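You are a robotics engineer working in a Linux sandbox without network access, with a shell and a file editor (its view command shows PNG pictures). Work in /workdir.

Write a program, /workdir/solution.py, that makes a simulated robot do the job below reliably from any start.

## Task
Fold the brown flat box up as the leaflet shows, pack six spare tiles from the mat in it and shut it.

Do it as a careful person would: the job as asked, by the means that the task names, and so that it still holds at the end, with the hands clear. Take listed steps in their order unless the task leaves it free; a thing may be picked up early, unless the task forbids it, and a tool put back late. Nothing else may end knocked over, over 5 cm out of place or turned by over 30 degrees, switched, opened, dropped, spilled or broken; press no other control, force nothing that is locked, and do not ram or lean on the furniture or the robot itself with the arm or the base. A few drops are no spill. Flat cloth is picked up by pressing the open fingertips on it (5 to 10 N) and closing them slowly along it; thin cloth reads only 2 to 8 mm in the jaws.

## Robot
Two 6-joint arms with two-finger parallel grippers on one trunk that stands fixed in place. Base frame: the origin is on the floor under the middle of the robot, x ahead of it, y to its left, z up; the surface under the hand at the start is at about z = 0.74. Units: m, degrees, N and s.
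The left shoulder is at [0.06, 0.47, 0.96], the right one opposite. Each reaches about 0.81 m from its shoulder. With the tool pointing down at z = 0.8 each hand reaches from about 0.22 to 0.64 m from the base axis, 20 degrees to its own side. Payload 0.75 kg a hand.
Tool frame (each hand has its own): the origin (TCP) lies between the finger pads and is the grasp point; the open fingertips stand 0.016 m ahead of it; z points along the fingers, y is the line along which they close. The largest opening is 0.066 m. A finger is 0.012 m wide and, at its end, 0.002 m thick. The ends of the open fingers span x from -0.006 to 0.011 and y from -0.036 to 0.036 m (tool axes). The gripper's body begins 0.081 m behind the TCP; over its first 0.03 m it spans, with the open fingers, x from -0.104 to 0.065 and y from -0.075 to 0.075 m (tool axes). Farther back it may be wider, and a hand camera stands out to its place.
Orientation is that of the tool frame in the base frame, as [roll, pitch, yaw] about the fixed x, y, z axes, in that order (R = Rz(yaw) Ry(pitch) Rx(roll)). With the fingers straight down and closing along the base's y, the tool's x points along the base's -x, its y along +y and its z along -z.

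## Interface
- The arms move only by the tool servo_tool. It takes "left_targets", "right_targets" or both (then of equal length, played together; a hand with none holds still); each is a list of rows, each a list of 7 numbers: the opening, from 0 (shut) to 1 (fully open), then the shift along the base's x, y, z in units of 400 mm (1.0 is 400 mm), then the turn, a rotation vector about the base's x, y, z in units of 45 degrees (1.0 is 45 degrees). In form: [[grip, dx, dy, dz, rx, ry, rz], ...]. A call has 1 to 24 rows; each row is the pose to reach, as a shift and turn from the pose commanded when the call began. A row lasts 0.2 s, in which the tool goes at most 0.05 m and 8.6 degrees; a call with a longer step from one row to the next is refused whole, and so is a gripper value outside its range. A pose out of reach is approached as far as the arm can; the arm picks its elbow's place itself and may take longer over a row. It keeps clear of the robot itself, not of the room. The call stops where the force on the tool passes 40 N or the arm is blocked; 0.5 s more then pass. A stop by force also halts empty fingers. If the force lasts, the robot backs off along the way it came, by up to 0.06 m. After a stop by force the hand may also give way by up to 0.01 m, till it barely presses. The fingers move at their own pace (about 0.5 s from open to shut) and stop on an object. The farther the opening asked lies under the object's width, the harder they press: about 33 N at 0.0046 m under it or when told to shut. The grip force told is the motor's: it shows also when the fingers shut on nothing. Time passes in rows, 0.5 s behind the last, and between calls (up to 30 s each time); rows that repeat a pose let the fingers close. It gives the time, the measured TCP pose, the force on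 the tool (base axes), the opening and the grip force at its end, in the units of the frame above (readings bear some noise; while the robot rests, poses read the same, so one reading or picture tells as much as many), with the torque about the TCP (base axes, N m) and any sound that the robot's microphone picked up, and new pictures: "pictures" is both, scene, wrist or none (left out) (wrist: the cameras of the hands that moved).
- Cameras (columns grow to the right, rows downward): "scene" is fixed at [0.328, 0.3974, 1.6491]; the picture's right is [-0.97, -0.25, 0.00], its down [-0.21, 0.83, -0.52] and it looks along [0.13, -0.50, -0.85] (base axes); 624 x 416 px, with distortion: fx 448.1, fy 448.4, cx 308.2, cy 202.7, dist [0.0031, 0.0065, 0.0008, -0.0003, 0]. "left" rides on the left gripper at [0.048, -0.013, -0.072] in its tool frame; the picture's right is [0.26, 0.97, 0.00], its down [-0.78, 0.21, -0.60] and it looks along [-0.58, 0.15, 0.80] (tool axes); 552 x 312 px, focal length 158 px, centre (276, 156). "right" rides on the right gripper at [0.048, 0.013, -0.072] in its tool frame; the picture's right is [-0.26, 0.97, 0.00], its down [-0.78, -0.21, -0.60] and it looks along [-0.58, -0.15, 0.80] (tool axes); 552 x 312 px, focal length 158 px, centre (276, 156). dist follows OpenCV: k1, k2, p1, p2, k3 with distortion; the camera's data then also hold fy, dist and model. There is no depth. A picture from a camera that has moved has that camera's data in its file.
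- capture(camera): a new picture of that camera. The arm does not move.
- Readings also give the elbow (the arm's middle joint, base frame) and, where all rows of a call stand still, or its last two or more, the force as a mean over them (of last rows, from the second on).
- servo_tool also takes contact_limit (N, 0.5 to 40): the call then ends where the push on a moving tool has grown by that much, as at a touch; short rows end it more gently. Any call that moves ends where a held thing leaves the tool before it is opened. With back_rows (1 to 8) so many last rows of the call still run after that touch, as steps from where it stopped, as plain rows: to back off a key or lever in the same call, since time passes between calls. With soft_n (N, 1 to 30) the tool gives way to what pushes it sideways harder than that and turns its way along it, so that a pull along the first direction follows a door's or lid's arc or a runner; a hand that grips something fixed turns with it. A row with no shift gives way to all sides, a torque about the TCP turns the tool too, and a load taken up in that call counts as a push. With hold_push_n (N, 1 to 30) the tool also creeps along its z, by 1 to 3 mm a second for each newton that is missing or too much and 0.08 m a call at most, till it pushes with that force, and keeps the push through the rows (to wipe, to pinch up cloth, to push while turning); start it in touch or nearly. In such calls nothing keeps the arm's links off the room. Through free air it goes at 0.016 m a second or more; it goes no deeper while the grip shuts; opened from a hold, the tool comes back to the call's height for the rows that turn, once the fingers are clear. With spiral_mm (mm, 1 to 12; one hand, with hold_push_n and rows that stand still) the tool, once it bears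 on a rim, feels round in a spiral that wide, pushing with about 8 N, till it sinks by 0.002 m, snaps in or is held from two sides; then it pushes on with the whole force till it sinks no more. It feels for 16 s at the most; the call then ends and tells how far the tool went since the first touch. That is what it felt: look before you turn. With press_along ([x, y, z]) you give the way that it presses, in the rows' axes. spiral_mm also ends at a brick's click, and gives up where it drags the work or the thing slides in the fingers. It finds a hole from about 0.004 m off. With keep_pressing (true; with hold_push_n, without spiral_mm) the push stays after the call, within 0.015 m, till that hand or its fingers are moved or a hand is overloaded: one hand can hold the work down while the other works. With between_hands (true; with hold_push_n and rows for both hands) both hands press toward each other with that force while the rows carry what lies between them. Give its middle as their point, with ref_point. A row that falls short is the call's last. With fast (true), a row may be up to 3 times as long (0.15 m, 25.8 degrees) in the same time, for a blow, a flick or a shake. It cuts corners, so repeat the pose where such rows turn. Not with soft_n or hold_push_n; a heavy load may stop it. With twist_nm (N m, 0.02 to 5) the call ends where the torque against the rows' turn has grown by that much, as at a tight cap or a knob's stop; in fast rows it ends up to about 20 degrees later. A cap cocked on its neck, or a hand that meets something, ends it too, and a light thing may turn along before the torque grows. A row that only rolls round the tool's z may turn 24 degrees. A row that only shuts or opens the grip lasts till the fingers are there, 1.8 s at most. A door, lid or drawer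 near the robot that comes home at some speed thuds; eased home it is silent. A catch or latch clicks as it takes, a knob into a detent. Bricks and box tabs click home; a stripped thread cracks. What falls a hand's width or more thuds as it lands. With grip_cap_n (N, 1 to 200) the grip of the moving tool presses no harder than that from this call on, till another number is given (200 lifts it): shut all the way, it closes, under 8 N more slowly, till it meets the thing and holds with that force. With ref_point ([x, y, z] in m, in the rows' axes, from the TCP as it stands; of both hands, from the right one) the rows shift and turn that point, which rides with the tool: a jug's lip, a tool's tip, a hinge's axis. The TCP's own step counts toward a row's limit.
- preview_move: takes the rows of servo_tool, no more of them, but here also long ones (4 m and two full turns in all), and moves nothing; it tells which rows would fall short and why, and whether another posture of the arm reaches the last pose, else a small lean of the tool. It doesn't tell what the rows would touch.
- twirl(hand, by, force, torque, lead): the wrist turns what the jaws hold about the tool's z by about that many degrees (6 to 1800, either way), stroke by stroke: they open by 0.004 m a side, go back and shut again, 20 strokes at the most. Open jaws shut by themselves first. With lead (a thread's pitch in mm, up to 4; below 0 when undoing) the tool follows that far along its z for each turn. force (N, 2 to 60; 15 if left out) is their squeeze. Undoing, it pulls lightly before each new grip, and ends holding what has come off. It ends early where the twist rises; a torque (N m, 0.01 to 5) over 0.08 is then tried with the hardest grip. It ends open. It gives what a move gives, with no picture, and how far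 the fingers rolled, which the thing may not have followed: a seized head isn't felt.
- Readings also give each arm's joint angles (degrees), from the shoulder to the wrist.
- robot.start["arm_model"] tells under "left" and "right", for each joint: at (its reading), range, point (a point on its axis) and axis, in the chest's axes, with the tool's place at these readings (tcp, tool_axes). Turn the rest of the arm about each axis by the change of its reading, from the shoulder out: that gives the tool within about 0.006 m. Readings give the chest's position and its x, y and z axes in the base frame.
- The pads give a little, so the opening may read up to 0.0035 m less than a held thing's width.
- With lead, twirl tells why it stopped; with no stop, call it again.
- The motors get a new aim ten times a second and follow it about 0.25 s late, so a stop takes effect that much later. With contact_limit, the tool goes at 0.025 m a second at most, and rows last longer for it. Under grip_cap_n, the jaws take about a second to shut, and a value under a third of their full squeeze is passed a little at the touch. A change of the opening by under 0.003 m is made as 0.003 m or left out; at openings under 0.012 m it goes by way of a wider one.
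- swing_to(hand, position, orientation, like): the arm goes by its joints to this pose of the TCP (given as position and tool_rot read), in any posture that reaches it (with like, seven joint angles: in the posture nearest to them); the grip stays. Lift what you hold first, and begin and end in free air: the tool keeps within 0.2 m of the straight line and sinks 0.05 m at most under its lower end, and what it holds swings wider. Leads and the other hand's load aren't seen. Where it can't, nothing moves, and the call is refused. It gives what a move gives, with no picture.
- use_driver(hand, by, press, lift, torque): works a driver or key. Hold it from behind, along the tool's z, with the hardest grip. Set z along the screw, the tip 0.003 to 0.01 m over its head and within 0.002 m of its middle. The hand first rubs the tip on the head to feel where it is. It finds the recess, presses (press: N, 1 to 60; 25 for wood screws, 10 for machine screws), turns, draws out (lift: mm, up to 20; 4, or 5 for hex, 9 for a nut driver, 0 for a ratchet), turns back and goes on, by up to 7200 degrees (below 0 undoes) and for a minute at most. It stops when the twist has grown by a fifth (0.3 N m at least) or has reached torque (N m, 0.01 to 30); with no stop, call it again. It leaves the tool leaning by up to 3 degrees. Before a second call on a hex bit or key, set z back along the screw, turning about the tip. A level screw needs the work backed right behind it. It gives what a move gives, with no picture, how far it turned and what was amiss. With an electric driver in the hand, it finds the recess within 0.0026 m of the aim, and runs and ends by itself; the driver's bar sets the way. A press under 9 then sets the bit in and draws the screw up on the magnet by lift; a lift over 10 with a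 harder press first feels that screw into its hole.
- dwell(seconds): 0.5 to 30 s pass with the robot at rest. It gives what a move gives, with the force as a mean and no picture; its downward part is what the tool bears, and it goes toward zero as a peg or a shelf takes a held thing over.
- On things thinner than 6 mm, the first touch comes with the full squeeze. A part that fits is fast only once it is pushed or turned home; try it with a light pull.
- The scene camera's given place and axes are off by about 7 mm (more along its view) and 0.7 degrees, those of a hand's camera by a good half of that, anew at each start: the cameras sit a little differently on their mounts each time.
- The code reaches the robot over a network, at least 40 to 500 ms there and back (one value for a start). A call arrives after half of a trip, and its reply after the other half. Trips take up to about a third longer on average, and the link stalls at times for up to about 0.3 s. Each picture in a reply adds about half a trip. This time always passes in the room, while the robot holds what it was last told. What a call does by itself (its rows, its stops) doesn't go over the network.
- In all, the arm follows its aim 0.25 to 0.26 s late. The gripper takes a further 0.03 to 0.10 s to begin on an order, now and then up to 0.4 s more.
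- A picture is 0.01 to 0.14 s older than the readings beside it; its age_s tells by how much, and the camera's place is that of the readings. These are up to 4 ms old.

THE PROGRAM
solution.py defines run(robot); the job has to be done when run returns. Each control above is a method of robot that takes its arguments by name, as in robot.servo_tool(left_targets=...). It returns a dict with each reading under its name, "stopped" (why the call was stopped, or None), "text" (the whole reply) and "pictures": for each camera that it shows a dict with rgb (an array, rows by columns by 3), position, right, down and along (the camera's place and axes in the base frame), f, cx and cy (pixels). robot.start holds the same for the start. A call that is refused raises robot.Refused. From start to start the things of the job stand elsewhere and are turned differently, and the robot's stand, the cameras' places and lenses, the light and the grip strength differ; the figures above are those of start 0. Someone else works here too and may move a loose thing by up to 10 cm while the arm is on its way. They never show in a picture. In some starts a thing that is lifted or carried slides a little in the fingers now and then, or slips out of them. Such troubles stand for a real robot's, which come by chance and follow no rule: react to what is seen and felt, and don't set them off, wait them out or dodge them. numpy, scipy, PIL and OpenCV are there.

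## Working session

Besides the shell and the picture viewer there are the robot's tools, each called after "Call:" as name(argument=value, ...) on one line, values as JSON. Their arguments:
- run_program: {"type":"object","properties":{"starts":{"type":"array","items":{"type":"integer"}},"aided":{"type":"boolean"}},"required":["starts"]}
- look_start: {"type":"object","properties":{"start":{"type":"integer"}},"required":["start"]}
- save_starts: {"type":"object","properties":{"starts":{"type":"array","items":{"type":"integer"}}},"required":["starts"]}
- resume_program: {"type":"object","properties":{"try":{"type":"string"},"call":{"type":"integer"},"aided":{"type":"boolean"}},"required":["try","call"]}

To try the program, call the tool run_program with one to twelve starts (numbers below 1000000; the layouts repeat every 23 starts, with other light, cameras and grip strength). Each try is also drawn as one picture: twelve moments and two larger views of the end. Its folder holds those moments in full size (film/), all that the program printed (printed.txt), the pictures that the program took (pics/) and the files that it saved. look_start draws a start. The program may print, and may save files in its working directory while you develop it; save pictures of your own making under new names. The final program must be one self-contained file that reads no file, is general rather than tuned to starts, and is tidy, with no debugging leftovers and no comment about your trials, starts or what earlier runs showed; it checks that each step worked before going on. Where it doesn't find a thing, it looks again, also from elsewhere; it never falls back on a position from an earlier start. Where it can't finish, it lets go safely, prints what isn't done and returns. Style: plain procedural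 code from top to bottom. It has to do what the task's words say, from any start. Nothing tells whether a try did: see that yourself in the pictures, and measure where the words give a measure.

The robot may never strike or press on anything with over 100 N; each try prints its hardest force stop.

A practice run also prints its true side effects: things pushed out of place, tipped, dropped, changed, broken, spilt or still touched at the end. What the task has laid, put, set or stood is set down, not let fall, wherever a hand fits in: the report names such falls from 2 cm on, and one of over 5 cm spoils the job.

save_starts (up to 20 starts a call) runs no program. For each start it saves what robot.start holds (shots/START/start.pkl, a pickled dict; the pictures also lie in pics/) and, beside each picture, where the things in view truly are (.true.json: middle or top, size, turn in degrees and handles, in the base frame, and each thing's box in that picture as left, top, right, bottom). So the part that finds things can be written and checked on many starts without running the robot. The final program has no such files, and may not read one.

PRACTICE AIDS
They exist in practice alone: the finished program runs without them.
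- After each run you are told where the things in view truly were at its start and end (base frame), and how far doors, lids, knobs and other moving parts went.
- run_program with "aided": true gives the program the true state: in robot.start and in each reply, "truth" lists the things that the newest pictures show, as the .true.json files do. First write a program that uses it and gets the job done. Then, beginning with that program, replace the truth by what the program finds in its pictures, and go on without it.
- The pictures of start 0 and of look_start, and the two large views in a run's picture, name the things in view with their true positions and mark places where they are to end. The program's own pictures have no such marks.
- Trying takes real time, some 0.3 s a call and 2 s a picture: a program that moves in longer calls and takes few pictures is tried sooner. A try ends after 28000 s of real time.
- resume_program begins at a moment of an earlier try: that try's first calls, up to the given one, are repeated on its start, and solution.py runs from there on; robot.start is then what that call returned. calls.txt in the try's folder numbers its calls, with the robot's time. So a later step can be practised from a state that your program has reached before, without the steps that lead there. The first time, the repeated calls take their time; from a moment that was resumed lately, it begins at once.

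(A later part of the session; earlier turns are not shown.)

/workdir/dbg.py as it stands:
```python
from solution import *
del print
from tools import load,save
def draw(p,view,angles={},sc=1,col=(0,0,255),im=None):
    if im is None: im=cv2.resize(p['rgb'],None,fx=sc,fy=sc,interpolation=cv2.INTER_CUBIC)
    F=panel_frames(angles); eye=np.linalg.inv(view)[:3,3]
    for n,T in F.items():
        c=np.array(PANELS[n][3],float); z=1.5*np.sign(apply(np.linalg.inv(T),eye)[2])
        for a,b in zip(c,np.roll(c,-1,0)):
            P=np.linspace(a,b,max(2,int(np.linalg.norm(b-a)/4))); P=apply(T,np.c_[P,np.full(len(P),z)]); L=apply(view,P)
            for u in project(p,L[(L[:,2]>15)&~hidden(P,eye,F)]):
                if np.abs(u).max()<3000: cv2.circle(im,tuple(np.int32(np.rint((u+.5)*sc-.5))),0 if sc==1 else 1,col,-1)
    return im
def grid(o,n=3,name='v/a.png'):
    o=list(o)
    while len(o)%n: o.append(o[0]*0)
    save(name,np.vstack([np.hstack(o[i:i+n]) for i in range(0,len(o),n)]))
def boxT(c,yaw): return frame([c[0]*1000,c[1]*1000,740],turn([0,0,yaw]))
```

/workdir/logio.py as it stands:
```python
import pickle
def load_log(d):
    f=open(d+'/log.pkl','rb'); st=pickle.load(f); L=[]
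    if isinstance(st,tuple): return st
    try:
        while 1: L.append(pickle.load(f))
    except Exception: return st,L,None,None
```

```bash
cd /workdir && cat src/e_lid.py src/f_run.py src/dev.py
```

```text
# ---------------------------------------------------------------- the lid
def at_back(xz, axis, flip=1):
    """The right hand behind the box, its fingertips at x, z from the back wall's hinge; in the box's frame."""
    return frame([0, 74, THICK / 2], turn([0, 0, 90])) @ across(*xz, axis, flip)


def at_tuck(back):
    return at_back(polar(21, 65 + back, polar(181.3, back)), 65 + 0.85 * back)


def lid_frame(rise):
    """Origin on the lid's hinge, y toward the back, z out of the lid, which stands so many degrees open."""
    return frame([0, 74, 43.3 + THICK / 2], turn([-rise, 0, 0]))


def paddle(x, yz, axis, flip):
    """The open right hand behind the box, its left fingertip at x and at y, z from the back wall's hinge."""
    return tool_pose([x, 74 + yz[0], THICK / 2 + yz[1]], [0, *polar(-1, axis)], [flip, 0, 0], TIP - [0, flip * FULL_GAP / 2, 0])


def astride(rise, x, flip, tilt=22):
    """The open right hand with one fingertip on the lid and the other, at x, beside the right wing."""
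    closing, back = turn([0, tilt, 0]) @ [1, 0, 0], turn([0, tilt, 0]) @ [0, *polar(1, 62 + rise)]
    return lid_frame(rise) @ tool_pose([x, -100, 3.4 + FULL_GAP * closing[2]], -back, flip * closing, TIP + [0, flip * FULL_GAP / 2, 0])


def at_wing(rise, angle):
    """The left hand's shut fingertips on the left wing as it stands at this angle."""
    out, deep = polar(22, angle - 6)
    back = np.array([-0.47, -0.7, 0.53])
    return tool_pose(apply(lid_frame(rise), [-96.9 - out, -98, -deep]), -back, np.cross(back, [0, 0, 1]))


def at_flap(y, z, gap):
    """The left hand in front of the box, its upper fingertip at y, z."""
    return frame(axes=turn([0, 0, -90])) @ across(-y, z, 61, -1, gap), gap


def on_lid(rise, inset, lift=0):
    """The left hand with its upper fingertip on the lid, this far from the flap, and the lower one before the flap."""
    return at_flap(*apply(lid_frame(rise), [0, inset - 138, THICK / 2 + lift])[1:], 31)


AJAR = 54
SIDE_GRIP = tool_pose([-101.5, -25, 26], turn([40, 0, 0]) @ [0, 0, -1], [1, 0, 0])


def hold_side(rig):
    travel(rig, 'left', moved(box_pose(rig) @ SIDE_GRIP, [0, 0, 55]), 50)
    inspect(rig, 'left')
    place(rig, 'left', box_pose(rig) @ SIDE_GRIP)
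    glide(rig, {'left': [(box_pose(rig) @ SIDE_GRIP, gap) for gap in (35, 20, 0)]}, rest=2, grip_cap_n=30)
    go(rig, 'left', true_pose(rig, 'left'), push={'left': ([0, 0, -9], TIP)}, rest=1)
    note(rig, 'left', 'held')  #dev
    if not pinching(rig, 'left'):
        raise Unfinished('the left hand missed the side')


def raise_back(rig):
    """The right hand lifts the lid by its flap till the back wall has its crease."""
    B = lambda: box_pose(rig)
    travel(rig, 'right', moved(B() @ at_tuck(0), [0, 0, 60]), FULL_GAP)
    inspect(rig, 'right')
    place(rig, 'right', B() @ at_tuck(0) @ frame([0, 0, -25]), 30)
    place(rig, 'right', B() @ at_tuck(0))
    glide(rig, {'right': [(B() @ at_tuck(0), gap) for gap in (20, 10, 0)]}, rest=2, grip_cap_n=12)
    note(rig, 'right', 'pinch')  #dev
    glide(rig, {'right': [(B() @ at_tuck(back), 0) for back in range(10, 80, 11)]}, pace=(10, 4))
    look2(rig, ['left', 'right']); note(rig, 'right', 'lifted')  #dev
    glide(rig, {'right': [(B() @ at_tuck(back), gap) for back, gap in ((63, 0), (50, 0), (37, 0), (37, 20), (37, 40))]}, pace=(10, 4), rest=2)
    go(rig, 'right', B() @ at_tuck(37) @ frame([0, 0, -40]))
    inspect(rig, 'right', 3, 1, [{'back': (back, 5)} for back in (0, 20, 37)], lid=4, tuck=6)
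    note(rig, 'right', 'rest')  #dev
    if angle_of(rig, 'back') < 24:
        raise Unfinished('the back wall would not rise')


def lean_lid(rig, flip):
    """The right hand gets under the lid and pushes it over till the wings hang just above the sides."""
    B, back = box_pose(rig), angle_of(rig, 'back')
    spots = [(polar(r, a), axis) for r, a, axis in ((250, back, 75), (218, back - 10, 55), (172, back - 6, 55), (165, 55, 55), (158, 70, 55), (155, 88, 55))]
    spots += [(polar(105, 177 - rise, (0, 43.3)), 62) for rise in (76, 65)]
    travel(rig, 'right', B @ paddle(70, *spots[0], flip), FULL_GAP)
    glide(rig, {'right': [(B @ paddle(70, *spot, flip), FULL_GAP) for spot in spots[1:]] + [(B @ astride(AJAR, 134, flip), FULL_GAP)]}, pace=(9, 4))
    assume(rig, dict(back=(89, 2), lid=(89 - AJAR, 3)))
    inspect(rig, 'right', 2, 1, tuck=4, wingR=5)
    look2(rig, ['left', 'right']); note(rig, 'right', 'leaned')  #dev


def tuck_wings(rig, flip):
    """Both hands press the wings in and lead them down between the sides. Each goes by where its own camera saw the box."""
    seen, extra = {'right': box_pose(rig)}, {hand: np.zeros(3) for hand in HANDS}
    go(rig, 'left', true_pose(rig, 'left'), 30, rest=3)
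    go(rig, 'left', aimed_pose(rig, 'left') @ frame([0, 0, -60]))
    inspect(rig, 'left', 5, 2)
    travel(rig, 'left', box_pose(rig) @ at_wing(AJAR + 2, 20), 0)
    inspect(rig, 'left', 2, 1, wingL=4)
    look2(rig, ['left', 'right']); note(rig, 'right', 'left off')  #dev
    seen['left'] = box_pose(rig)
    goals = lambda rise, angle, x: {'left': (seen['left'] @ at_wing(rise + 2, angle), 0), 'right': (seen['right'] @ astride(rise, x, flip), FULL_GAP)}
    for key in ((AJAR, 55, 116), (AJAR, 75, 104), (AJAR, 92, 94), (47, 92, 94), (40, 92, 94)):
        insist(rig, goals(*key), extra, 3, 4)
        look2(rig, ['left', 'right']); note(rig, 'left', 'wings %d %d' % key[:2])  #dev
    low = goals(33, 92, 94)
    glide(rig, {hand: [(moved(T, extra[hand]), gap)] for hand, (T, gap) in low.items()}, pace=(4, 4))
    look2(rig, ['left', 'right']); note(rig, 'left', 'e33 %.1f' % (fingertip(rig, 'right')[2] - apply(low['right'][0], TIP)[2]))  #dev
    if fingertip(rig, 'right')[2] > apply(low['right'][0], TIP)[2] + 6.5:
        raise Unfinished('a wing of the lid rests on its side')
    glide(rig, {'left': [(seen['left'] @ moved(at_wing(35, 30), [-15, -10, 0]), 0)], 'right': [(seen['right'] @ astride(27, 104, flip, 18), FULL_GAP)]}, pace=(6, 4))
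    go(rig, 'right', seen['right'] @ astride(19, 106, flip, 18), pace=(4, 4))
    assume(rig, dict(back=(90, 0.5), lid=(69, 3), wingL=(87, 0.01), wingR=(87, 0.01)))
    look2(rig, ['left', 'right']); note(rig, 'left', 'e19')  #dev


def tuck_flap(rig, flip):
    """The left hand takes over the lid, the right backs the box up; the left pushes the flap in and presses the lid home."""
    pose = lambda key: (box_pose(rig) @ key[0], key[1])
    travel(rig, 'left', *pose(on_lid(20, -25, 40)))
    inspect(rig, 'left', 5, 2, tuck=4)
    B = box_pose(rig)
    place(rig, 'left', *pose(on_lid(20, 6, 16)))
    glide(rig, {'left': [pose(on_lid(20, inset)) for inset in (8, 14)]}, pace=(4, 4))
    look2(rig, ['left', 'right']); note(rig, 'left', 'left on')  #dev
    behind = lambda y, z: B @ paddle(-33, (y, z), 62, flip)
    glide(rig, {'right': [(T, FULL_GAP) for T in (B @ astride(19, 112, flip, 18), moved(B @ astride(19, 112, flip, 18), [0, 0, 25]), behind(40, 90), behind(28, 30))]})
    place(rig, 'right', behind(14, 30))
    go(rig, 'right', behind(4, 30), pace=(4, 4))
    look2(rig, ['left', 'right']); note(rig, 'right', 'backstop')  #dev
    extra = {'left': np.zeros(3)}
    for rise, inset in ((20, 23), (15, 25), (10.5, 25)):
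        insist(rig, {'left': pose(on_lid(rise, inset))}, extra, 2)
        look2(rig, ['left', 'right']); note(rig, 'left', 'e%d' % rise)  #dev
    glide(rig, {'left': [pose(at_flap(*key)) for key in ((-51, 69, 31), (-51, 62, 46))]}, pace=(4, 4))
    look2(rig, ['left', 'right']); note(rig, 'left', 'shifted')  #dev
    go(rig, 'left', *pose(at_flap(-51, 46, 46)), pace=(4, 4), push={'left': ([0, 0, -6], TIP)}, rest=2)
    look2(rig, ['left', 'right']); note(rig, 'left', 'pressed')  #dev
    go(rig, 'left', *pose(at_flap(-53, 62, 46)), pace=(3, 4))
    go(rig, 'left', *pose(at_flap(-75, 120, 46)))
    look2(rig, ['left', 'right']); note(rig, 'left', 'released')  #dev
    glide(rig, {'right': [(behind(30, 32), FULL_GAP), (behind(50, 100), FULL_GAP)]})
    look2(rig, ['left', 'right']); note(rig, 'left', 'clear')  #dev


def press_lid(rig):
    """Presses on the lid just behind its flap."""
    pose = lambda z, flip: box_pose(rig) @ tool_pose([0, -50, z], [0, 0, -1], [flip, 0, 0])
    flip = easiest(rig, 'right', CAMERA_SIDE, lambda f: [pose(50, f)])
    travel(rig, 'right', pose(100, flip), FULL_GAP)
    go(rig, 'right', pose(46, flip), pace=(4, 4), push={'right': ([0, 0, -7], TIP)}, rest=3)
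    go(rig, 'right', pose(100, flip), pace=(6, 4))


# The shapes in which the back wall and the lid may come to rest.
LID_RESTS = ([dict(back=(back, 4), lid=(lid, 4), tuck=(70, 6), wingL=(60, 6), wingR=(60, 6)) for back, lid in ((0, 0), (20, 0), (38, 0), (47, 20), (47, 42), (65, 50))]
             + [dict(back=(90, 1), lid=(lid, 4), tuck=(70, 5), wingL=(88, 0.01), wingR=(88, 0.01)) for lid in (62, 76)]
             + [dict(back=(90, 0.5), lid=(89, 3), tuck=(88, 0.01), wingL=(88, 0.01), wingR=(88, 0.01))])


def lid_is_down(rig):
    x, y = box_pose(rig)[:2, 3]
    travel(rig, 'right', frame([max(x - 135, 225), y, 885], DOWN), FULL_GAP)
    inspect(rig, 'right', 6, 3, rig.shapes, 0.56)
    print([(round(m,1),round(s[SLOT['back']]),round(s[SLOT['lid']]),f and round(f[1],2)) for m,s,f in DEBUG]); note(rig, 'right', 'lid seen %.0f %.0f' % (angle_of(rig, 'back'), angle_of(rig, 'lid')))  #dev
    return angle_of(rig, 'back') > 84 and angle_of(rig, 'lid') > 80


def shut_lid(rig):
    park(rig, 'left')
    for _ in range(4):
        if rig.shapes == LID_RESTS and lid_is_down(rig):
            press_lid(rig)
            if lid_is_down(rig):
                return
        move_box(rig, (352, -168, 222))
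        hold_side(rig)
        rig.shapes = LID_RESTS
        if angle_of(rig, 'back') < 24:
            raise_back(rig)
        lean_lid(rig, -1)
        tuck_wings(rig, -1)
        tuck_flap(rig, -1)
        park(rig, 'left')
    raise Unfinished('the lid would not stay shut')


# ---------------------------------------------------------------- the job
def get_ready(rig):
    """Learns how the hand cameras sit and finds the blank."""
    for hand, arm in rig.arms.items():
        for x in (370, 440, 300):
            if arm.view is None:
                travel(rig, hand, frame([x, 260 if hand == 'left' else -300, 960], DOWN), FULL_GAP)
                picture = look(rig, hand)
                if see_fingers(rig, hand, picture):
                    arm.view = {key: picture[key] for key in ('f', 'cx', 'cy')}, cv2.erode(clear_of_robot(picture).astype(np.uint8), np.ones((7, 7)), borderValue=0)
        if arm.view is None:
            raise Unfinished('the %s camera does not show its fingers' % hand)
        park(rig, hand)
    find_box(rig, 300, 180)


def first_side(rig):
    if not angle_of(rig, 'sideR'):
        drag_box(rig, turning_spot(rig))
    crease_flap(rig, ['sideR'], 43.5, 82, 5)


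def crease_at(rig, spot, *flap):
    move_box(rig, spot)
    crease_flap(rig, *flap)


def ears_of(rig, side, x):
    move_box(rig, WORK)
    crease_ears(rig, side, x)


LID_WORK = (368, -195, 216)
STEPS = [('finding the blank', get_ready),
         ('raising the right side', first_side),
         ('raising the left side', crease_at, WORK, ['sideL'], 43.5, 82, 5),
         ('folding the right ears in', ears_of, 'R', -75),
         ('folding the left ears in', ears_of, 'L', 45),
         ('raising the front wall', raise_front),
         ('creasing the rim', curl_hook),
         ('rolling the front wall over', fold_front),
         ('seating the tabs', seat_tabs),
         ('raising the right wing', crease_at, LID_WORK, ['wingR'], 33.1, 58, 6),
         ('raising the left wing', crease_at, LID_WORK, ['wingL'], 33.1, 58, 6),
         ('raising the tuck flap', crease_at, LID_WORK, ['tuck'], 34.2, 68, 5, 18),
         ('packing the tiles', pack_tiles),
         ('shutting the lid', shut_lid)]


def stand_clear(rig):
    """Lets go, setting down a tile that is still in the jaws, and parks the hands, the higher one first."""
    for hand, arm in sorted(rig.arms.items(), key=lambda item: -item[1].read[2, 3]):
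        if rig.carrying and arm.grip == 0 and abs(arm.gap - TILE[0]) < 5:
            go(rig, hand, moved(true_pose(rig, hand), [0, 0, TABLE + 8 - fingertip(rig, hand)[2]]), pace=(6, 4))
        go(rig, hand, true_pose(rig, hand), min(FULL_GAP, arm.gap + 14), rest=3)
    rig.carrying = False
    for hand, arm in sorted(rig.arms.items(), key=lambda item: -item[1].read[2, 3]):
        park(rig, hand)


def attempt(rig, step, *arguments, tries=8):
    """Does a step; after a mishap, takes the hands away, looks for the box anew and begins it again. Returns what was amiss."""
    for count in range(tries):
        try:
            if count:
                stand_clear(rig)
            if count and step not in (get_ready, stand_clear):
                find_box(rig, 150, 60)
            return step(rig, *arguments)
        except (Unfinished, rig.robot.Refused) as mishap:
            amiss = str(mishap)
            print('MISHAP', rig.robot.n, amiss)  #dev
    return amiss


def run(robot):
    rig = set_up(robot)
    for index, (_, step, *arguments) in enumerate(STEPS):
        amiss = attempt(rig, step, *arguments)
        if amiss:
            print('Not done: %s (%s).' % (', '.join(name for name, *_ in STEPS[index:]), amiss))
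            break
    attempt(rig, stand_clear)


# ---- dev
import pickle
np.set_printoptions(precision=1,suppress=True,linewidth=170)
LOG=[]; RESUME=None
import builtins; say=builtins.print; OUT=[]
def print(*a):
    if not OUT: OUT.append(open('log.txt','w') if LOG or RUNNING else __import__('sys').stdout)
    say(*a,file=OUT[0],flush=True)
    if str(a[0]).startswith(('FAILED','UNFIN')): say(*a)
RUNNING=[]
SHORT={'right side':'sideR','left side':'sideL','right front ear':'fearR','left front ear':'fearL','right back ear':'bearR','left back ear':'bearL','front wall':'front','wall top':'rim','inner wall':'inner','back wall':'back','lid':'lid','lid flap':'tuck','right lid wing':'wingR','left lid wing':'wingL'}
def truth(rig):
    T={t['name'].replace('brown flat box','').strip():t for t in rig.reply.get('truth',[])}
    return T.get(''),{SHORT.get(k,k):t['now'] for k,t in T.items() if 'now' in t}
def cheat(rig,s=2):
    b,a=truth(rig)
    believe(rig,'box',[b['centre'][0]*1000,b['centre'][1]*1000,740,0,0,b['yaw']],[s,s,.2,.03,.03,s/3])
def tipof(rig,h,s=0):
    return apply(np.linalg.inv(box_pose(rig))@true_pose(rig,h),TIP+[0,s*rig.arms[h].gap/2,0])
def show(rig,h,tag=''):
    b,a=truth(rig); r=rig.reply
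    print(rig.robot.n,tag,'F',rig.arms[h].force@box_pose(rig)[:3,:3],'gap %.1f/%.0f'%(rig.arms[h].gap,r[h+'_grasp_force']),'tips',tipof(rig,h,1),tipof(rig,h,-1),
          ' '.join('%s=%.0f'%(k,v) for k,v in a.items() if abs(v)>.6),
          ('box',(np.array(b['centre'])*1000-rig.state[:3]).round().tolist(),round((b['yaw']-rig.state[5]+180)%360-180),b['tilt']) if b else '')
def flush():
    while LOG:
        e=LOG.pop(0)
        for p in e['r'].get('pictures',{}).values(): p.pop('prepared',None)
        pickle.dump(e,RUNNING[0]); RUNNING[0].flush()
class Spy:
    def __init__(s,robot): s.r=robot; s.start=robot.start; s.n=0; s.Refused=robot.Refused; s.rig=None
    def __getattr__(s,name):
        def f(**k):
            r=getattr(s.r,name)(**k); s.n+=1
            ex=[l for l in r['text'].split('\n') if not l.startswith(('left_','right_','chest','t:','left joints','right joints','stops so'))]
            if ex and name!='capture': print('  call',s.n,' | '.join(ex)[:260])
            g=s.rig
            flush()
            LOG.append(dict(n=s.n,name=name,k=k,r=r,state=g.state.copy(),cov=g.cov.astype(np.float32) if r.get('pictures') else None,arms={h:dict(command=a.command,aim=a.aim,lag=a.lag,trail=a.trail.copy(),grip=a.grip) for h,a in g.arms.items()}))
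            return r
        return f
DEBUG=[]; FIX=False; _best_of=best_of
def best_of(rig,guesses,pictures,least=.5,tested=()):
    del DEBUG[:]; before=rig.state.copy(),rig.cov.copy(); ok=_best_of(rig,guesses,pictures,least,tested)
    if rig.robot is None or not LOG: return ok
    e=LOG[-1]; rig.reply={**rig.reply,'truth':e['r'].get('truth',[])}; b,a=truth(rig); top=max(DEBUG,key=lambda d:d[0])
    e.update(after=rig.state.copy(),fit=top[2],truth=(b,a),guesses=guesses); bad=[]
    if not ok: print('   NOFIT',rig.robot.n,top[2])
    for k,v in a.items():
        if k in HOOK and (not all(h in a for h in HOOK) or abs(a['rim']+a['inner']-bend_of(rig,HOOK))<10): continue
        if k in SLOT and abs(v-rig.state[SLOT[k]])>8 and rig.cov[SLOT[k],SLOT[k]]>.05 and not unsure(rig,k) and ok:
            print('   FIX',rig.robot.n,k,round(v),round(rig.state[SLOT[k]]))
            if FIX: believe(rig,k,v,3)
    if ok and b and 'box' not in guesses[0] and (np.linalg.norm(np.array(b['centre'][:2])*1000-rig.state[:2])>22 or abs((b['yaw']-rig.state[5]+180)%360-180)>6):
        print('   FIX box',rig.robot.n,np.array(b['centre'][:2])*1000-rig.state[:2],(b['yaw']-rig.state[5]+180)%360-180,top[2])
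    return ok
def steps(rig,a=0,b=99):
    for i,(name,step,*args) in list(enumerate(STEPS))[a:b]:
        mark(rig,'STEP %d %s t%.0f'%(i,name,rig.reply['t'])); amiss=attempt(rig,step,*args,tries=TRIES)
        if amiss: print('FAILED',name,amiss); break
    mark(rig,'t%.0f'%rig.reply['t']); attempt(rig,stand_clear)
TRIES=3
def run(robot):
    spy=Spy(robot); RUNNING.append(open('log.pkl','wb')); pickle.dump(robot.start,RUNNING[0])
    if RESUME:
        import glob
        rig=pickle.load(open(glob.glob('/workdir/runs/%s*/mark%d.pkl'%RESUME)[0],'rb')); rig.robot=spy; spy.n=RESUME[1]; rig.__dict__.setdefault('shapes',[{}])
    else: rig=set_up(spy)
    spy.rig=rig
    try: experiment(rig)
    except Unfinished as e: print('UNFINISHED',e)
    finally:
        mark(rig,'end'); flush()
def lean(azim,tilt,roll=0): return turn([0,0,azim])@turn([0,-tilt,0])@DOWN@turn([0,0,roll])
def pose(point,z,y,at=TIP):
    z=unit(z); y=unit(np.asarray(y,float)-z*(z@y)); R=np.c_[np.cross(y,z),y,z]
    return frame(np.asarray(point,float)-R@at,R)
def hinge(rig,name):
    """frame: origin on the hinge's middle, x out along the flap when flat, z up, in the world"""
    parent,at,axis,_=PANELS[name]; out=np.array([-axis[1],axis[0],0.])
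    return box_pose(rig)@panel_frames(fold_angles(rig))[parent]@frame([*at,0],np.c_[out,np.cross([0,0,1],out),[0,0,1]])
def hp(x,z,axis,flip,gap=0,y=0):
    """hand in hinge frame; axis = angle of the hand's back from the flat flap's direction; tip at gap/2 toward the inside"""
    a=np.radians(axis); return pose([x,y,z],[-np.cos(a),0,-np.sin(a)],flip*np.array([-np.sin(a),0,np.cos(a)]),TIP+[0,flip*gap/2,0])
def mark(rig,tag=''):
    r=rig.robot; rig.robot=None; pickle.dump(rig,open('mark%d.pkl'%r.n,'wb')); rig.robot=r; tag is None or print('MARK',r.n,tag)
def note(rig,h,tag=''):
    if tag not in ('lean','shut','deep','curled','tipped','pinched','rolled','gripped','lowered'): mark(rig,None)
    b,a=truth(rig); r=rig.reply; e=fold_angles(rig)
    print(rig.robot.n,'t%.0f'%r['t'],tag,'F',(rig.arms[h].force@box_pose(rig)[:3,:3]).round().astype(int),'gap %.1f/%.0f'%(rig.arms[h].gap,r[h+'_grasp_force']),'tip',tipof(rig,h).round().astype(int),
          ' '.join('%s=%.0f(%.0f)'%(k,v,e[k]) for k,v in a.items() if k in e and (abs(v)>1.5 or abs(e[k])>3) and (abs(v-SEEN.get(k,(0,0))[0])>2 or abs(e[k]-SEEN.get(k,(0,0))[1])>2)),
          'box%s%+d t%s'%((np.array(b['centre'][:2])*1000-rig.state[:2]).round().astype(int),round((b['yaw']-rig.state[5]+180)%360-180),b['tilt']) if b else '')
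    SEEN.update({k:(v,e[k]) for k,v in a.items() if k in e})
SEEN={}
def begin(rig):
    cheat(rig)
    for k in HANDS: see_fingers(rig,k,rig.robot.start['pictures'][k])
    park(rig,'left')
def tilenote(rig):
    B=np.linalg.inv(box_pose(rig)); T=[(*apply(B,np.array(t['centre'])*1000).round().astype(int).tolist(),t.get('tilt')) for t in LOG[-1]['r'].get('truth',[]) if 'tile' in t['name']]
    print(rig.robot.n,' slot ',len(rig.packed),'seen',[(*apply(B,[*t[:2],0])[:2].round().astype(int).tolist(),*'U'*int(t[3]==UPSET)) for t in rig.tiles],'true',[t for t in T if abs(t[0])<150 and abs(t[1])<120]); mark(rig,None)
def SABOTAGE(*a): pass
def look2(rig,cams=('scene',)):
    T={}
    for cam in cams:
        look(rig,cam); T.update({t['name']:t for t in LOG[-1]['r'].get('truth',[])})
    rig.reply={**rig.reply,'truth':list(T.values())}
```

```bash
cd /workdir && cat fits.py && cat t1.py && cat b2.sh && ls runs | tail -20 && grep -n "lid seen" -B1 runs/094_start*/log.txt | cut -c1-260
```

```text
from logio import *
import sys,glob,pickle,types
from dbg import *
def openrun(r):
    run=r if '/' in str(r) else sorted(glob.glob('runs/%s*'%r if '_' in str(r) else 'runs/%03d_*'%int(r)))[-1] if r!='l' else sorted(glob.glob('runs/*'))[-1]
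    if '/' in str(r): run=r
    st,L,s,c=load_log(run)
    if 'arm_model' not in st or 'pictures' not in st or len(st['pictures'])<3:
        rig=pickle.load(open(sorted(glob.glob(run+'/mark*.pkl'))[0],'rb'))
    else: rig=set_up(types.SimpleNamespace(start=st))
    r=st
    for e in L:
        if 'left_position' in e['r']: r=e['r']
        e['prev']=r
    return rig,L
def restore(rig,e,after=False):
    take_reply(rig,e['prev']); rig.state=e['after' if after and 'after' in e else 'state'].copy()
    if e['cov'] is not None: rig.cov=e['cov'].astype(float)
if __name__=='__main__':
    rig,L=openrun(sys.argv[1]); want=[int(a) for a in sys.argv[2:]]; o=[]
    caps=[e for e in L if e['r'].get('pictures')]
    if not want: print([(e['n'],list(e['r']['pictures'])[0][0],e.get('fit') and '%d/%.2f'%e['fit']) for e in caps])
    for e in caps:
        if e['n'] in want:
            restore(rig,e,True)
            for cam,p in e['r']['pictures'].items():
                sc=1.5 if len(want)<=4 else 1
                im=draw(p,np.linalg.inv(camera_pose(rig,cam))@box_pose(rig),fold_angles(rig),sc)
                im=cv2.resize(im,(int(552*sc),int(312*sc)),interpolation=cv2.INTER_AREA); cv2.putText(im,'%d %s'%(e['n'],e.get('fit') and '%d/%.2f'%e['fit']),(3,18),0,.6,(0,0,255),2); o.append(im)
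    if o: grid(o,2 if len(want)<=4 else 3)
from fits import *
import solution
o=[]
SP=[{}]+[{'wingL':(a,6) if l else (87,.01),'wingR':(a,6) if r else (87,.01)} for l,r in((1,0),(0,1),(1,1)) for a in (0,25)]
for run,ns in (('087_start28',(1015,1022)),('087_start53',(1011,1020)),('088_start47',(900,911)),('087_start28',(1058,1090)),('087_start53',(1052,1090)),('088_start47',(941,960))):
    rig,L=openrun(run); rig.robot=None
    for e in L:
        if ns[0]<=e['n']<=ns[1] and e.get('fit'):
            (cam,p),=e['r']['pictures'].items()
            restore(rig,e); final=cam=='right'
            base=LID_RESTS[-1] if final else {}
            t=best_of(rig,[{**base,**g} for g in SP],{cam:p})
            print(run,e['n'],cam,[(round(m),f and round(f[1],2),round(s[SLOT['wingL']]),round(s[SLOT['wingR']]),round(s[SLOT['lid']])) for m,s,f in solution.DEBUG])
            im=draw(p,np.linalg.inv(camera_pose(rig,cam))@box_pose(rig),fold_angles(rig),1); o.append(im)
grid(o[:12],3)
#!/bin/sh
# only what went amiss
for d in runs/$1*; do echo "== $d"; grep -E "MARK [0-9]+ STEP 1[23]|MISHAP|FAILED|UNFIN|NOFIT|FIX box|STOPPED|SABOTAGE \(|lid seen|force on" $d/log.txt | sed -E 's/ F \[.*//; s/MARK ([0-9]*) STEP ([0-9]*) .* (t[0-9]*)$/#\2@\1/; s/a move was cut short: //; s/ \(the readings.*//; s/; the commanded.*//; s/^ *//; s/stopped in row [0-9]* //; s/the force on the tool passed its limit at//' | grep -v "^call" | cut -c1-${2:-70} | tr '\n' '|'; echo; done
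087_start47
087_start53
088_start47
089_start47
090_start47
090_start54
090_start59
091_start48
091_start49
091_start77
092_start49
093_start49
094_start50
094_start56
094_start57
094_start58
094_start60
094_start63
094_start65
094_start68
runs/094_start50/log.txt-390-[(0, 0, 0, 0.5), (0, 20, 0, 0.49), (0, 38, 0, 0.48), (0, 47, 20, 0.55), (0, 47, 42, 0.53), (0, 65, 50, 0.48), (np.float64(14.4), 90, 69, 0.65), (np.float64(28.4), 91, 85, 0.85), (np.float64(26.1), 90, 87, 0.85)]
runs/094_start50/log.txt:391:1218 t2005 lid seen 91 85 F [4 1 1] gap 65.9/0 tip [ 92 -72 129] tuck=88(76) lid=93(85) box[-2 -4]+0 t0
runs/094_start50/log.txt-392-[(0, 0, 0, 0.5), (0, 20, 0, 0.46), (0, 38, 0, 0.49), (0, 47, 20, 0.51), (0, 47, 42, 0.52), (0, 65, 50, 0.43), (np.float64(16.2), 90, 70, 0.7), (np.float64(16.3), 89, 71, 0.7), (np.float64(27.6), 90, 87, 0.86)]
runs/094_start50/log.txt:393:1226 t2026 lid seen 90 87 F [-4 -1 -1] gap 65.9/0 tip [ 90 -74 129] tuck=88(88) box[-2 -5]+0 t0
--
runs/094_start56/log.txt-364-[(0, 0, 0, 0.49), (0, 20, 0, 0.41), (0, 38, 0, 0.51), (0, 47, 20, 0.53), (0, 47, 42, 0.51), (0, 65, 50, 0.47), (np.float64(9.3), 90, 68, 0.64), (np.float64(24.4), 90, 87, 0.82), (np.float64(21.1), 90, 87, 0.81)]
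runs/094_start56/log.txt:365:1163 t1896 lid seen 90 87 F [ 1  1 -2] gap 65.9/0 tip [ 90 -68 131] tuck=86(76) lid=93(87) box[-14  -5]+1 t0
runs/094_start56/log.txt-366-[(0, 0, 0, 0.53), (0, 20, 0, 0.45), (0, 38, 0, 0.49), (0, 47, 20, 0.53), (0, 47, 42, 0.53), (0, 65, 50, 0.49), (np.float64(12.5), 90, 68, 0.66), (np.float64(9.8), 89, 70, 0.63), (np.float64(23.4), 90, 88, 0.83)]
runs/094_start56/log.txt:367:1169 t1916 lid seen 90 88 F [-5 -1 -2] gap 65.9/0 tip [ 92 -73 130] tuck=86(88) box[-17  -7]+2 t0
--
runs/094_start57/log.txt-327-[(0, 0, 0, 0.54), (np.float64(46.9), 29, -2, 0.88), (np.float64(42.6), 31, -4, 0.82), (np.float64(27.1), 44, 26, 0.7), (np.float64(28.0), 38, 39, 0.72), (np.float64(21.5), 67, 46, 0.57), (np.float64(11.6), 91, 65, 0.69), (np.float6
runs/094_start57/log.txt:328:1081 t1745 lid seen 29 -2 F [-2  0 -3] gap 66.1/0 tip [100 -80 129] back=24(29) box[ 1 -8]+0 t0
--
runs/094_start57/log.txt-369-[(0, 0, 0, 0.46), (0, 20, 0, 0.44), (0, 38, 0, 0.48), (0, 47, 20, 0.48), (0, 47, 42, 0.48), (0, 65, 50, 0.45), (np.float64(9.3), 90, 68, 0.58), (np.float64(21.6), 91, 86, 0.78), (np.float64(24.9), 90, 89, 0.88)]
runs/094_start57/log.txt:370:1184 t1864 lid seen 90 89 F [-1  0  1] gap 66.1/0 tip [ 97 -62 130] lid=93(89) tuck=87(88) box[ 1 -6]+0 t0
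--
runs/094_start57/log.txt-372-[(0, 0, 0, 0.48), (0, 20, 0, 0.42), (0, 38, 0, 0.49), (0, 47, 20, 0.48), (np.float64(18.9), 48, 43, 0.56), (0, 65, 50, 0.5), (np.float64(11.3), 90, 68, 0.62), (np.float64(25.4), 91, 87, 0.82), (np.float64(25.3), 90, 87, 0.87)]
runs/094_start57/log.txt:373:1191 t1883 lid seen 91 87 F [ 3  1 -1] gap 66.1/0 tip [ 97 -67 130] tuck=87(74) lid=93(87) box[-3 -9]+1 t0
--
runs/094_start58/log.txt-395-[(0, 0, 0, 0.41), (0, 20, 0, 0.42), (0, 38, 0, 0.47), (0, 47, 20, 0.5), (0, 47, 42, 0.47), (0, 65, 50, 0.47), (np.float64(17.4), 90, 72, 0.63), (np.float64(26.3), 91, 78, 0.83), (np.float64(22.2), 90, 83, 0.76)]
runs/094_start58/log.txt:396:1502 t2246 lid seen 91 78 F [-1  0  2] gap 66.0/0 tip [ 89 -67 130] tuck=96(72) lid=80(78) box[ 0 -3]-1 t0
--
runs/094_start58/log.txt-403-[(0, 0, 0, 0.42), (0, 20, 0, 0.47), (0, 38, 0, 0.5), (0, 47, 20, 0.51), (0, 47, 42, 0.53), (0, 65, 50, 0.47), (np.float64(22.7), 91, 72, 0.68), (np.float64(24.4), 91, 78, 0.83), (np.float64(22.2), 90, 84, 0.78)]
runs/094_start58/log.txt:404:1521 t2296 lid seen 91 78 F [3 1 1] gap 66.0/0 tip [ 91 -80 130] tuck=95(67) box[ 0 -2]+0 t0
--
runs/094_start58/log.txt-419-[(0, 0, 0, 0.47), (0, 20, 0, 0.46), (0, 38, 0, 0.53), (0, 47, 20, 0.54), (0, 47, 42, 0.5), (0, 65, 50, 0.49), (np.float64(19.4), 91, 72, 0.76), (np.float64(37.8), 90, 79, 0.88), (np.float64(29.6), 90, 84, 0.78)]
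runs/094_start58/log.txt:420:1539 t2344 lid seen 90 79 F [ 0 -1 -2] gap 66.0/0 tip [ 93 -95 129] tuck=94(63) box[ 3 -6]+1 t0
--
runs/094_start58/log.txt-425-[(0, 0, 0, 0.47), (0, 20, 0, 0.48), (0, 38, 0, 0.48), (0, 47, 20, 0.51), (0, 47, 42, 0.47), (0, 65, 50, 0.46), (np.float64(16.3), 90, 69, 0.62), (np.float64(33.8), 94, 79, 0.78), (np.float64(30.4), 91, 82, 0.72)]
runs/094_start58/log.txt:426:1558 t2394 lid seen 94 79 F [-4 -1 -1] gap 66.0/0 tip [ 111 -100  130] tuck=94(79) back=88(94) box[-10   3]-2 t0
--
runs/094_start58/log.txt-432-[(0, 0, 0, 0.49), (0, 20, 0, 0.46), (0, 38, 0, 0.47), (0, 47, 20, 0.46), (0, 47, 42, 0.46), (0, 65, 50, 0.43), (np.float64(15.2), 90, 68, 0.61), (np.float64(27.6), 91, 79, 0.83), (np.float64(28.6), 90, 80, 0.79)]
runs/094_start58/log.txt:433:1578 t2441 lid seen 90 80 F [3 2 0] gap 66.0/0 tip [104 -85 129] tuck=93(88) back=88(90) box[-2 -4]-1 t0
--
runs/094_start58/log.txt-439-[(0, 0, 0, 0.45), (0, 20, 0, 0.44), (0, 38, 0, 0.47), (0, 47, 20, 0.47), (0, 47, 42, 0.47), (0, 65, 50, 0.44), (0, 90, 62, 0.55), (np.float64(33.1), 92, 80, 0.75), (np.float64(26.3), 91, 82, 0.7)]
runs/094_start58/log.txt:440:1600 t2490 lid seen 92 80 F [0 0 1] gap 66.0/0 tip [114 -93 131] tuck=93(78) back=88(92) box[-10   3]-1 t0
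--
runs/094_start58/log.txt-442-[(0, 0, 0, 0.47), (0, 20, 0, 0.46), (0, 38, 0, 0.43), (0, 47, 20, 0.47), (0, 47, 42, 0.46), (0, 65, 50, 0.42), (np.float64(16.2), 91, 67, 0.58), (np.float64(30.9), 92, 81, 0.76), (np.float64(27.0), 91, 83, 0.73)]
runs/094_start58/log.txt:443:1608 t2512 lid seen 92 81 F [1 0 2] gap 66.0/0 tip [112 -84 131]  box[-10   2]-1 t0
--
runs/094_start60/log.txt-429-[(0, 0, 0, 0.42), (0, 20, 0, 0.42), (0, 38, 0, 0.43), (0, 47, 20, 0.47), (0, 47, 42, 0.46), (0, 65, 50, 0.4), (0, 90, 62, 0.52), (np.float64(20.7), 91, 86, 0.73), (np.float64(19.3), 90, 87, 0.72)]
runs/094_start60/log.txt:430:1317 t2187 lid seen 91 86 F [-2 -1 -3] gap 65.9/0 tip [ 95 -71 131] tuck=87(77) lid=93(86) box[-1 -2]+0 t0
runs/094_start60/log.txt-431-[(0, 0, 0, 0.44), (0, 20, 0, 0.43), (0, 38, 0, 0.44), (0, 47, 20, 0.46), (0, 47, 42, 0.44), (0, 65, 50, 0.4), (np.float64(13.3), 90, 69, 0.62), (np.float64(11.8), 90, 71, 0.6), (np.float64(20.7), 90, 87, 0.73)]
runs/094_start60/log.txt:432:1323 t2206 lid seen 90 87 F [0 0 1] gap 65.9/0 tip [ 93 -74 129] tuck=87(88) box[ 0 -1]+1 t0
--
runs/094_start63/log.txt-357-[(0, 0, 0, 0.43), (0, 20, 0, 0.45), (0, 38, 0, 0.45), (0, 47, 20, 0.49), (0, 47, 42, 0.52), (0, 65, 50, 0.44), (np.float64(8.4), 91, 71, 0.62), (np.float64(21.6), 90, 86, 0.79), (np.float64(19.3), 90, 87, 0.75)]
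runs/094_start63/log.txt:358:1124 t1736 lid seen 90 86 F [-4 -2  0] gap 65.9/0 tip [ 96 -70 130] tuck=88(75) lid=92(86) box[ 4 -3]+0 t0
--
runs/094_start63/log.txt-360-[(0, 0, 0, 0.4), (0, 20, 0, 0.47), (0, 38, 0, 0.5), (0, 47, 20, 0.52), (0, 47, 42, 0.54), (0, 65, 50, 0.47), (np.float64(10.2), 90, 67, 0.58), (np.float64(24.4), 90, 85, 0.82), (np.float64(20.8), 90, 86, 0.8)]
runs/094_start63/log.txt:361:1131 t1756 lid seen 90 85 F [-3 -1 -1] gap 65.9/0 tip [ 92 -73 128]  box[ 5 -3]+1 t0
--
runs/094_start65/log.txt-323-[(np.float64(39.9), 23, 7, 0.86), (np.float64(41.1), 26, 4, 0.85), (np.float64(38.5), 30, -1, 0.85), (np.float64(20.0), 47, 17, 0.62), (np.float64(19.0), 52, 42, 0.63), (0, 65, 50, 0.52), (np.float64(13.7), 90, 67, 0.71), (np.float
runs/094_start65/log.txt:324:1082 t1705 lid seen 26 4 F [ 3  0 -1] gap 65.9/0 tip [102 -88 130] rim=90(87) inner=89(93) back=18(26) box[ 0 -1]-1 t0
--
runs/094_start65/log.txt-364-[(0, 0, 0, 0.47), (0, 20, 0, 0.52), (0, 38, 0, 0.54), (np.float64(25.5), 46, 28, 0.6), (np.float64(23.1), 41, 38, 0.58), (0, 65, 50, 0.51), (np.float64(13.5), 91, 67, 0.67), (np.float64(24.9), 91, 87, 0.85), (np.float64(26.6), 90, 
runs/094_start65/log.txt:365:1183 t1826 lid seen 90 86 F [-1  0  2] gap 65.9/0 tip [ 80 -74 130] tuck=87(88) lid=93(86) box[ 2 -6]+1 t0
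--
runs/094_start65/log.txt-371-[(0, 0, 0, 0.48), (0, 20, 0, 0.54), (np.float64(24.1), 39, 1, 0.58), (np.float64(26.7), 53, 21, 0.61), (np.float64(28.0), 41, 38, 0.63), (0, 65, 50, 0.53), (np.float64(13.5), 91, 69, 0.66), (np.float64(23.7), 91, 87, 0.78), (np.flo
runs/094_start65/log.txt:372:1189 t1846 lid seen 41 38 F [-5 -1  0] gap 65.9/0 tip [ 74 -78 132] tuck=87(72) wingR=88(60) lid=93(38) back=90(41) wingL=87(75) box[  2 -11]-3 t0
--
runs/094_start65/log.txt-386-[(0, 0, 0, 0.48), (0, 20, 0, 0.54), (np.float64(22.7), 38, 1, 0.56), (np.float64(26.9), 52, 22, 0.61), (np.float64(25.2), 50, 47, 0.6), (0, 65, 50, 0.54), (np.float64(13.8), 90, 67, 0.66), (np.float64(24.4), 90, 86, 0.81), (np.floa
runs/094_start65/log.txt:387:1210 t1894 lid seen 52 22 F [-4 -1 -2] gap 65.9/0 tip [ 77 -79 131] tuck=88(69) lid=93(22) 
--
runs/094_start65/log.txt-396-[(0, 0, 0, 0.43), (0, 20, 0, 0.47), (0, 38, 0, 0.5), (0, 47, 20, 0.52), (np.float64(21.4), 50, 46, 0.57), (0, 65, 50, 0.47), (np.float64(10.8), 91, 70, 0.64), (np.float64(24.8), 92, 80, 0.8), (np.float64(25.0), 90, 89, 0.81)]
runs/094_start65/log.txt:397:1232 t1944 lid seen 90 89 F [ 1  0 -2] gap 65.9/0 tip [ 82 -81 129] wingR=88(88) tuck=88(88) lid=92(89) 
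--
runs/094_start65/log.txt-401-[(0, 0, 0, 0.45), (0, 20, 0, 0.52), (0, 38, 0, 0.54), (np.float64(22.5), 51, 22, 0.57), (np.float64(23.6), 48, 48, 0.58), (0, 65, 50, 0.48), (np.float64(11.3), 91, 68, 0.63), (np.float64(23.5), 90, 87, 0.8), (np.float64(23.1), 90, 
runs/094_start65/log.txt:402:1239 t1965 lid seen 48 48 F [-4 -1 -1] gap 65.9/0 tip [ 86 -78 132] wingR=88(60) tuck=88(71) lid=92(48) 
--
runs/094_start65/log.txt-413-[(0, 0, 0, 0.42), (0, 20, 0, 0.51), (0, 38, 0, 0.48), (0, 47, 20, 0.55), (0, 47, 42, 0.55), (0, 65, 50, 0.49), (np.float64(9.0), 91, 71, 0.6), (np.float64(22.0), 90, 88, 0.76), (np.float64(20.2), 90, 88, 0.73)]
runs/094_start65/log.txt:414:1259 t2012 lid seen 90 88 F [-1  0 -3] gap 65.9/0 tip [ 92 -79 131] wingR=88(88) lid=92(88) 
--
runs/094_start65/log.txt-418-[(0, 0, 0, 0.46), (0, 20, 0, 0.51), (0, 38, 0, 0.53), (np.float64(25.7), 45, 23, 0.6), (np.float64(24.8), 47, 47, 0.59), (np.float64(23.9), 52, 46, 0.59), (np.float64(11.4), 90, 70, 0.61), (np.float64(10.0), 90, 72, 0.62), (np.floa
runs/094_start65/log.txt:419:1264 t2031 lid seen 45 23 F [-5  0 -1] gap 65.9/0 tip [ 86 -80 132] wingR=88(60) lid=92(23) 
--
runs/094_start65/log.txt-430-[(0, 0, 0, 0.44), (0, 20, 0, 0.46), (0, 38, 0, 0.53), (0, 47, 20, 0.55), (np.float64(21.1), 45, 49, 0.57), (0, 65, 50, 0.45), (np.float64(8.0), 91, 71, 0.6), (np.float64(23.1), 90, 88, 0.8), (np.float64(22.6), 90, 89, 0.75)]
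runs/094_start65/log.txt:431:1284 t2077 lid seen 90 88 F [-5 -1 -1] gap 65.9/0 tip [ 91 -81 129] wingR=88(88) lid=93(88) 
runs/094_start65/log.txt-432-[(0, 0, 0, 0.45), (0, 20, 0, 0.52), (0, 38, 0, 0.52), (0, 47, 20, 0.56), (np.float64(24.2), 46, 50, 0.59), (0, 65, 50, 0.47), (np.float64(13.2), 90, 69, 0.66), (np.float64(10.2), 90, 71, 0.62), (np.float64(24.3), 89, 87, 0.78)]
runs/094_start65/log.txt:433:1290 t2096 lid seen 89 87 F [-5 -1 -1] gap 65.9/0 tip [ 91 -82 128] tuck=87(88) 
--
runs/094_start68/log.txt-324-[(0, 0, 0, 0.51), (0, 20, 0, 0.47), (0, 38, 0, 0.48), (0, 47, 20, 0.52), (0, 47, 42, 0.52), (0, 65, 50, 0.45), (np.float64(11.3), 90, 67, 0.59), (np.float64(31.2), 91, 87, 0.89), (np.float64(25.5), 90, 88, 0.84)]
runs/094_start68/log.txt:325:1061 t1714 lid seen 91 87 F [ 0  1 -2] gap 66.0/0 tip [101 -72 129] tuck=87(74) lid=93(87) box[-3  0]+1 t0
--
runs/094_start68/log.txt-327-[(0, 0, 0, 0.48), (0, 20, 0, 0.47), (0, 38, 0, 0.53), (0, 47, 20, 0.53), (0, 47, 42, 0.54), (0, 65, 50, 0.52), (np.float64(13.0), 90, 67, 0.61), (np.float64(30.9), 91, 86, 0.86), (np.float64(26.5), 90, 89, 0.85)]
runs/094_start68/log.txt:328:1067 t1734 lid seen 91 86 F [-4 -1 -1] gap 66.0/0 tip [101 -74 130]  box[-3 -1]+1 t0
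```

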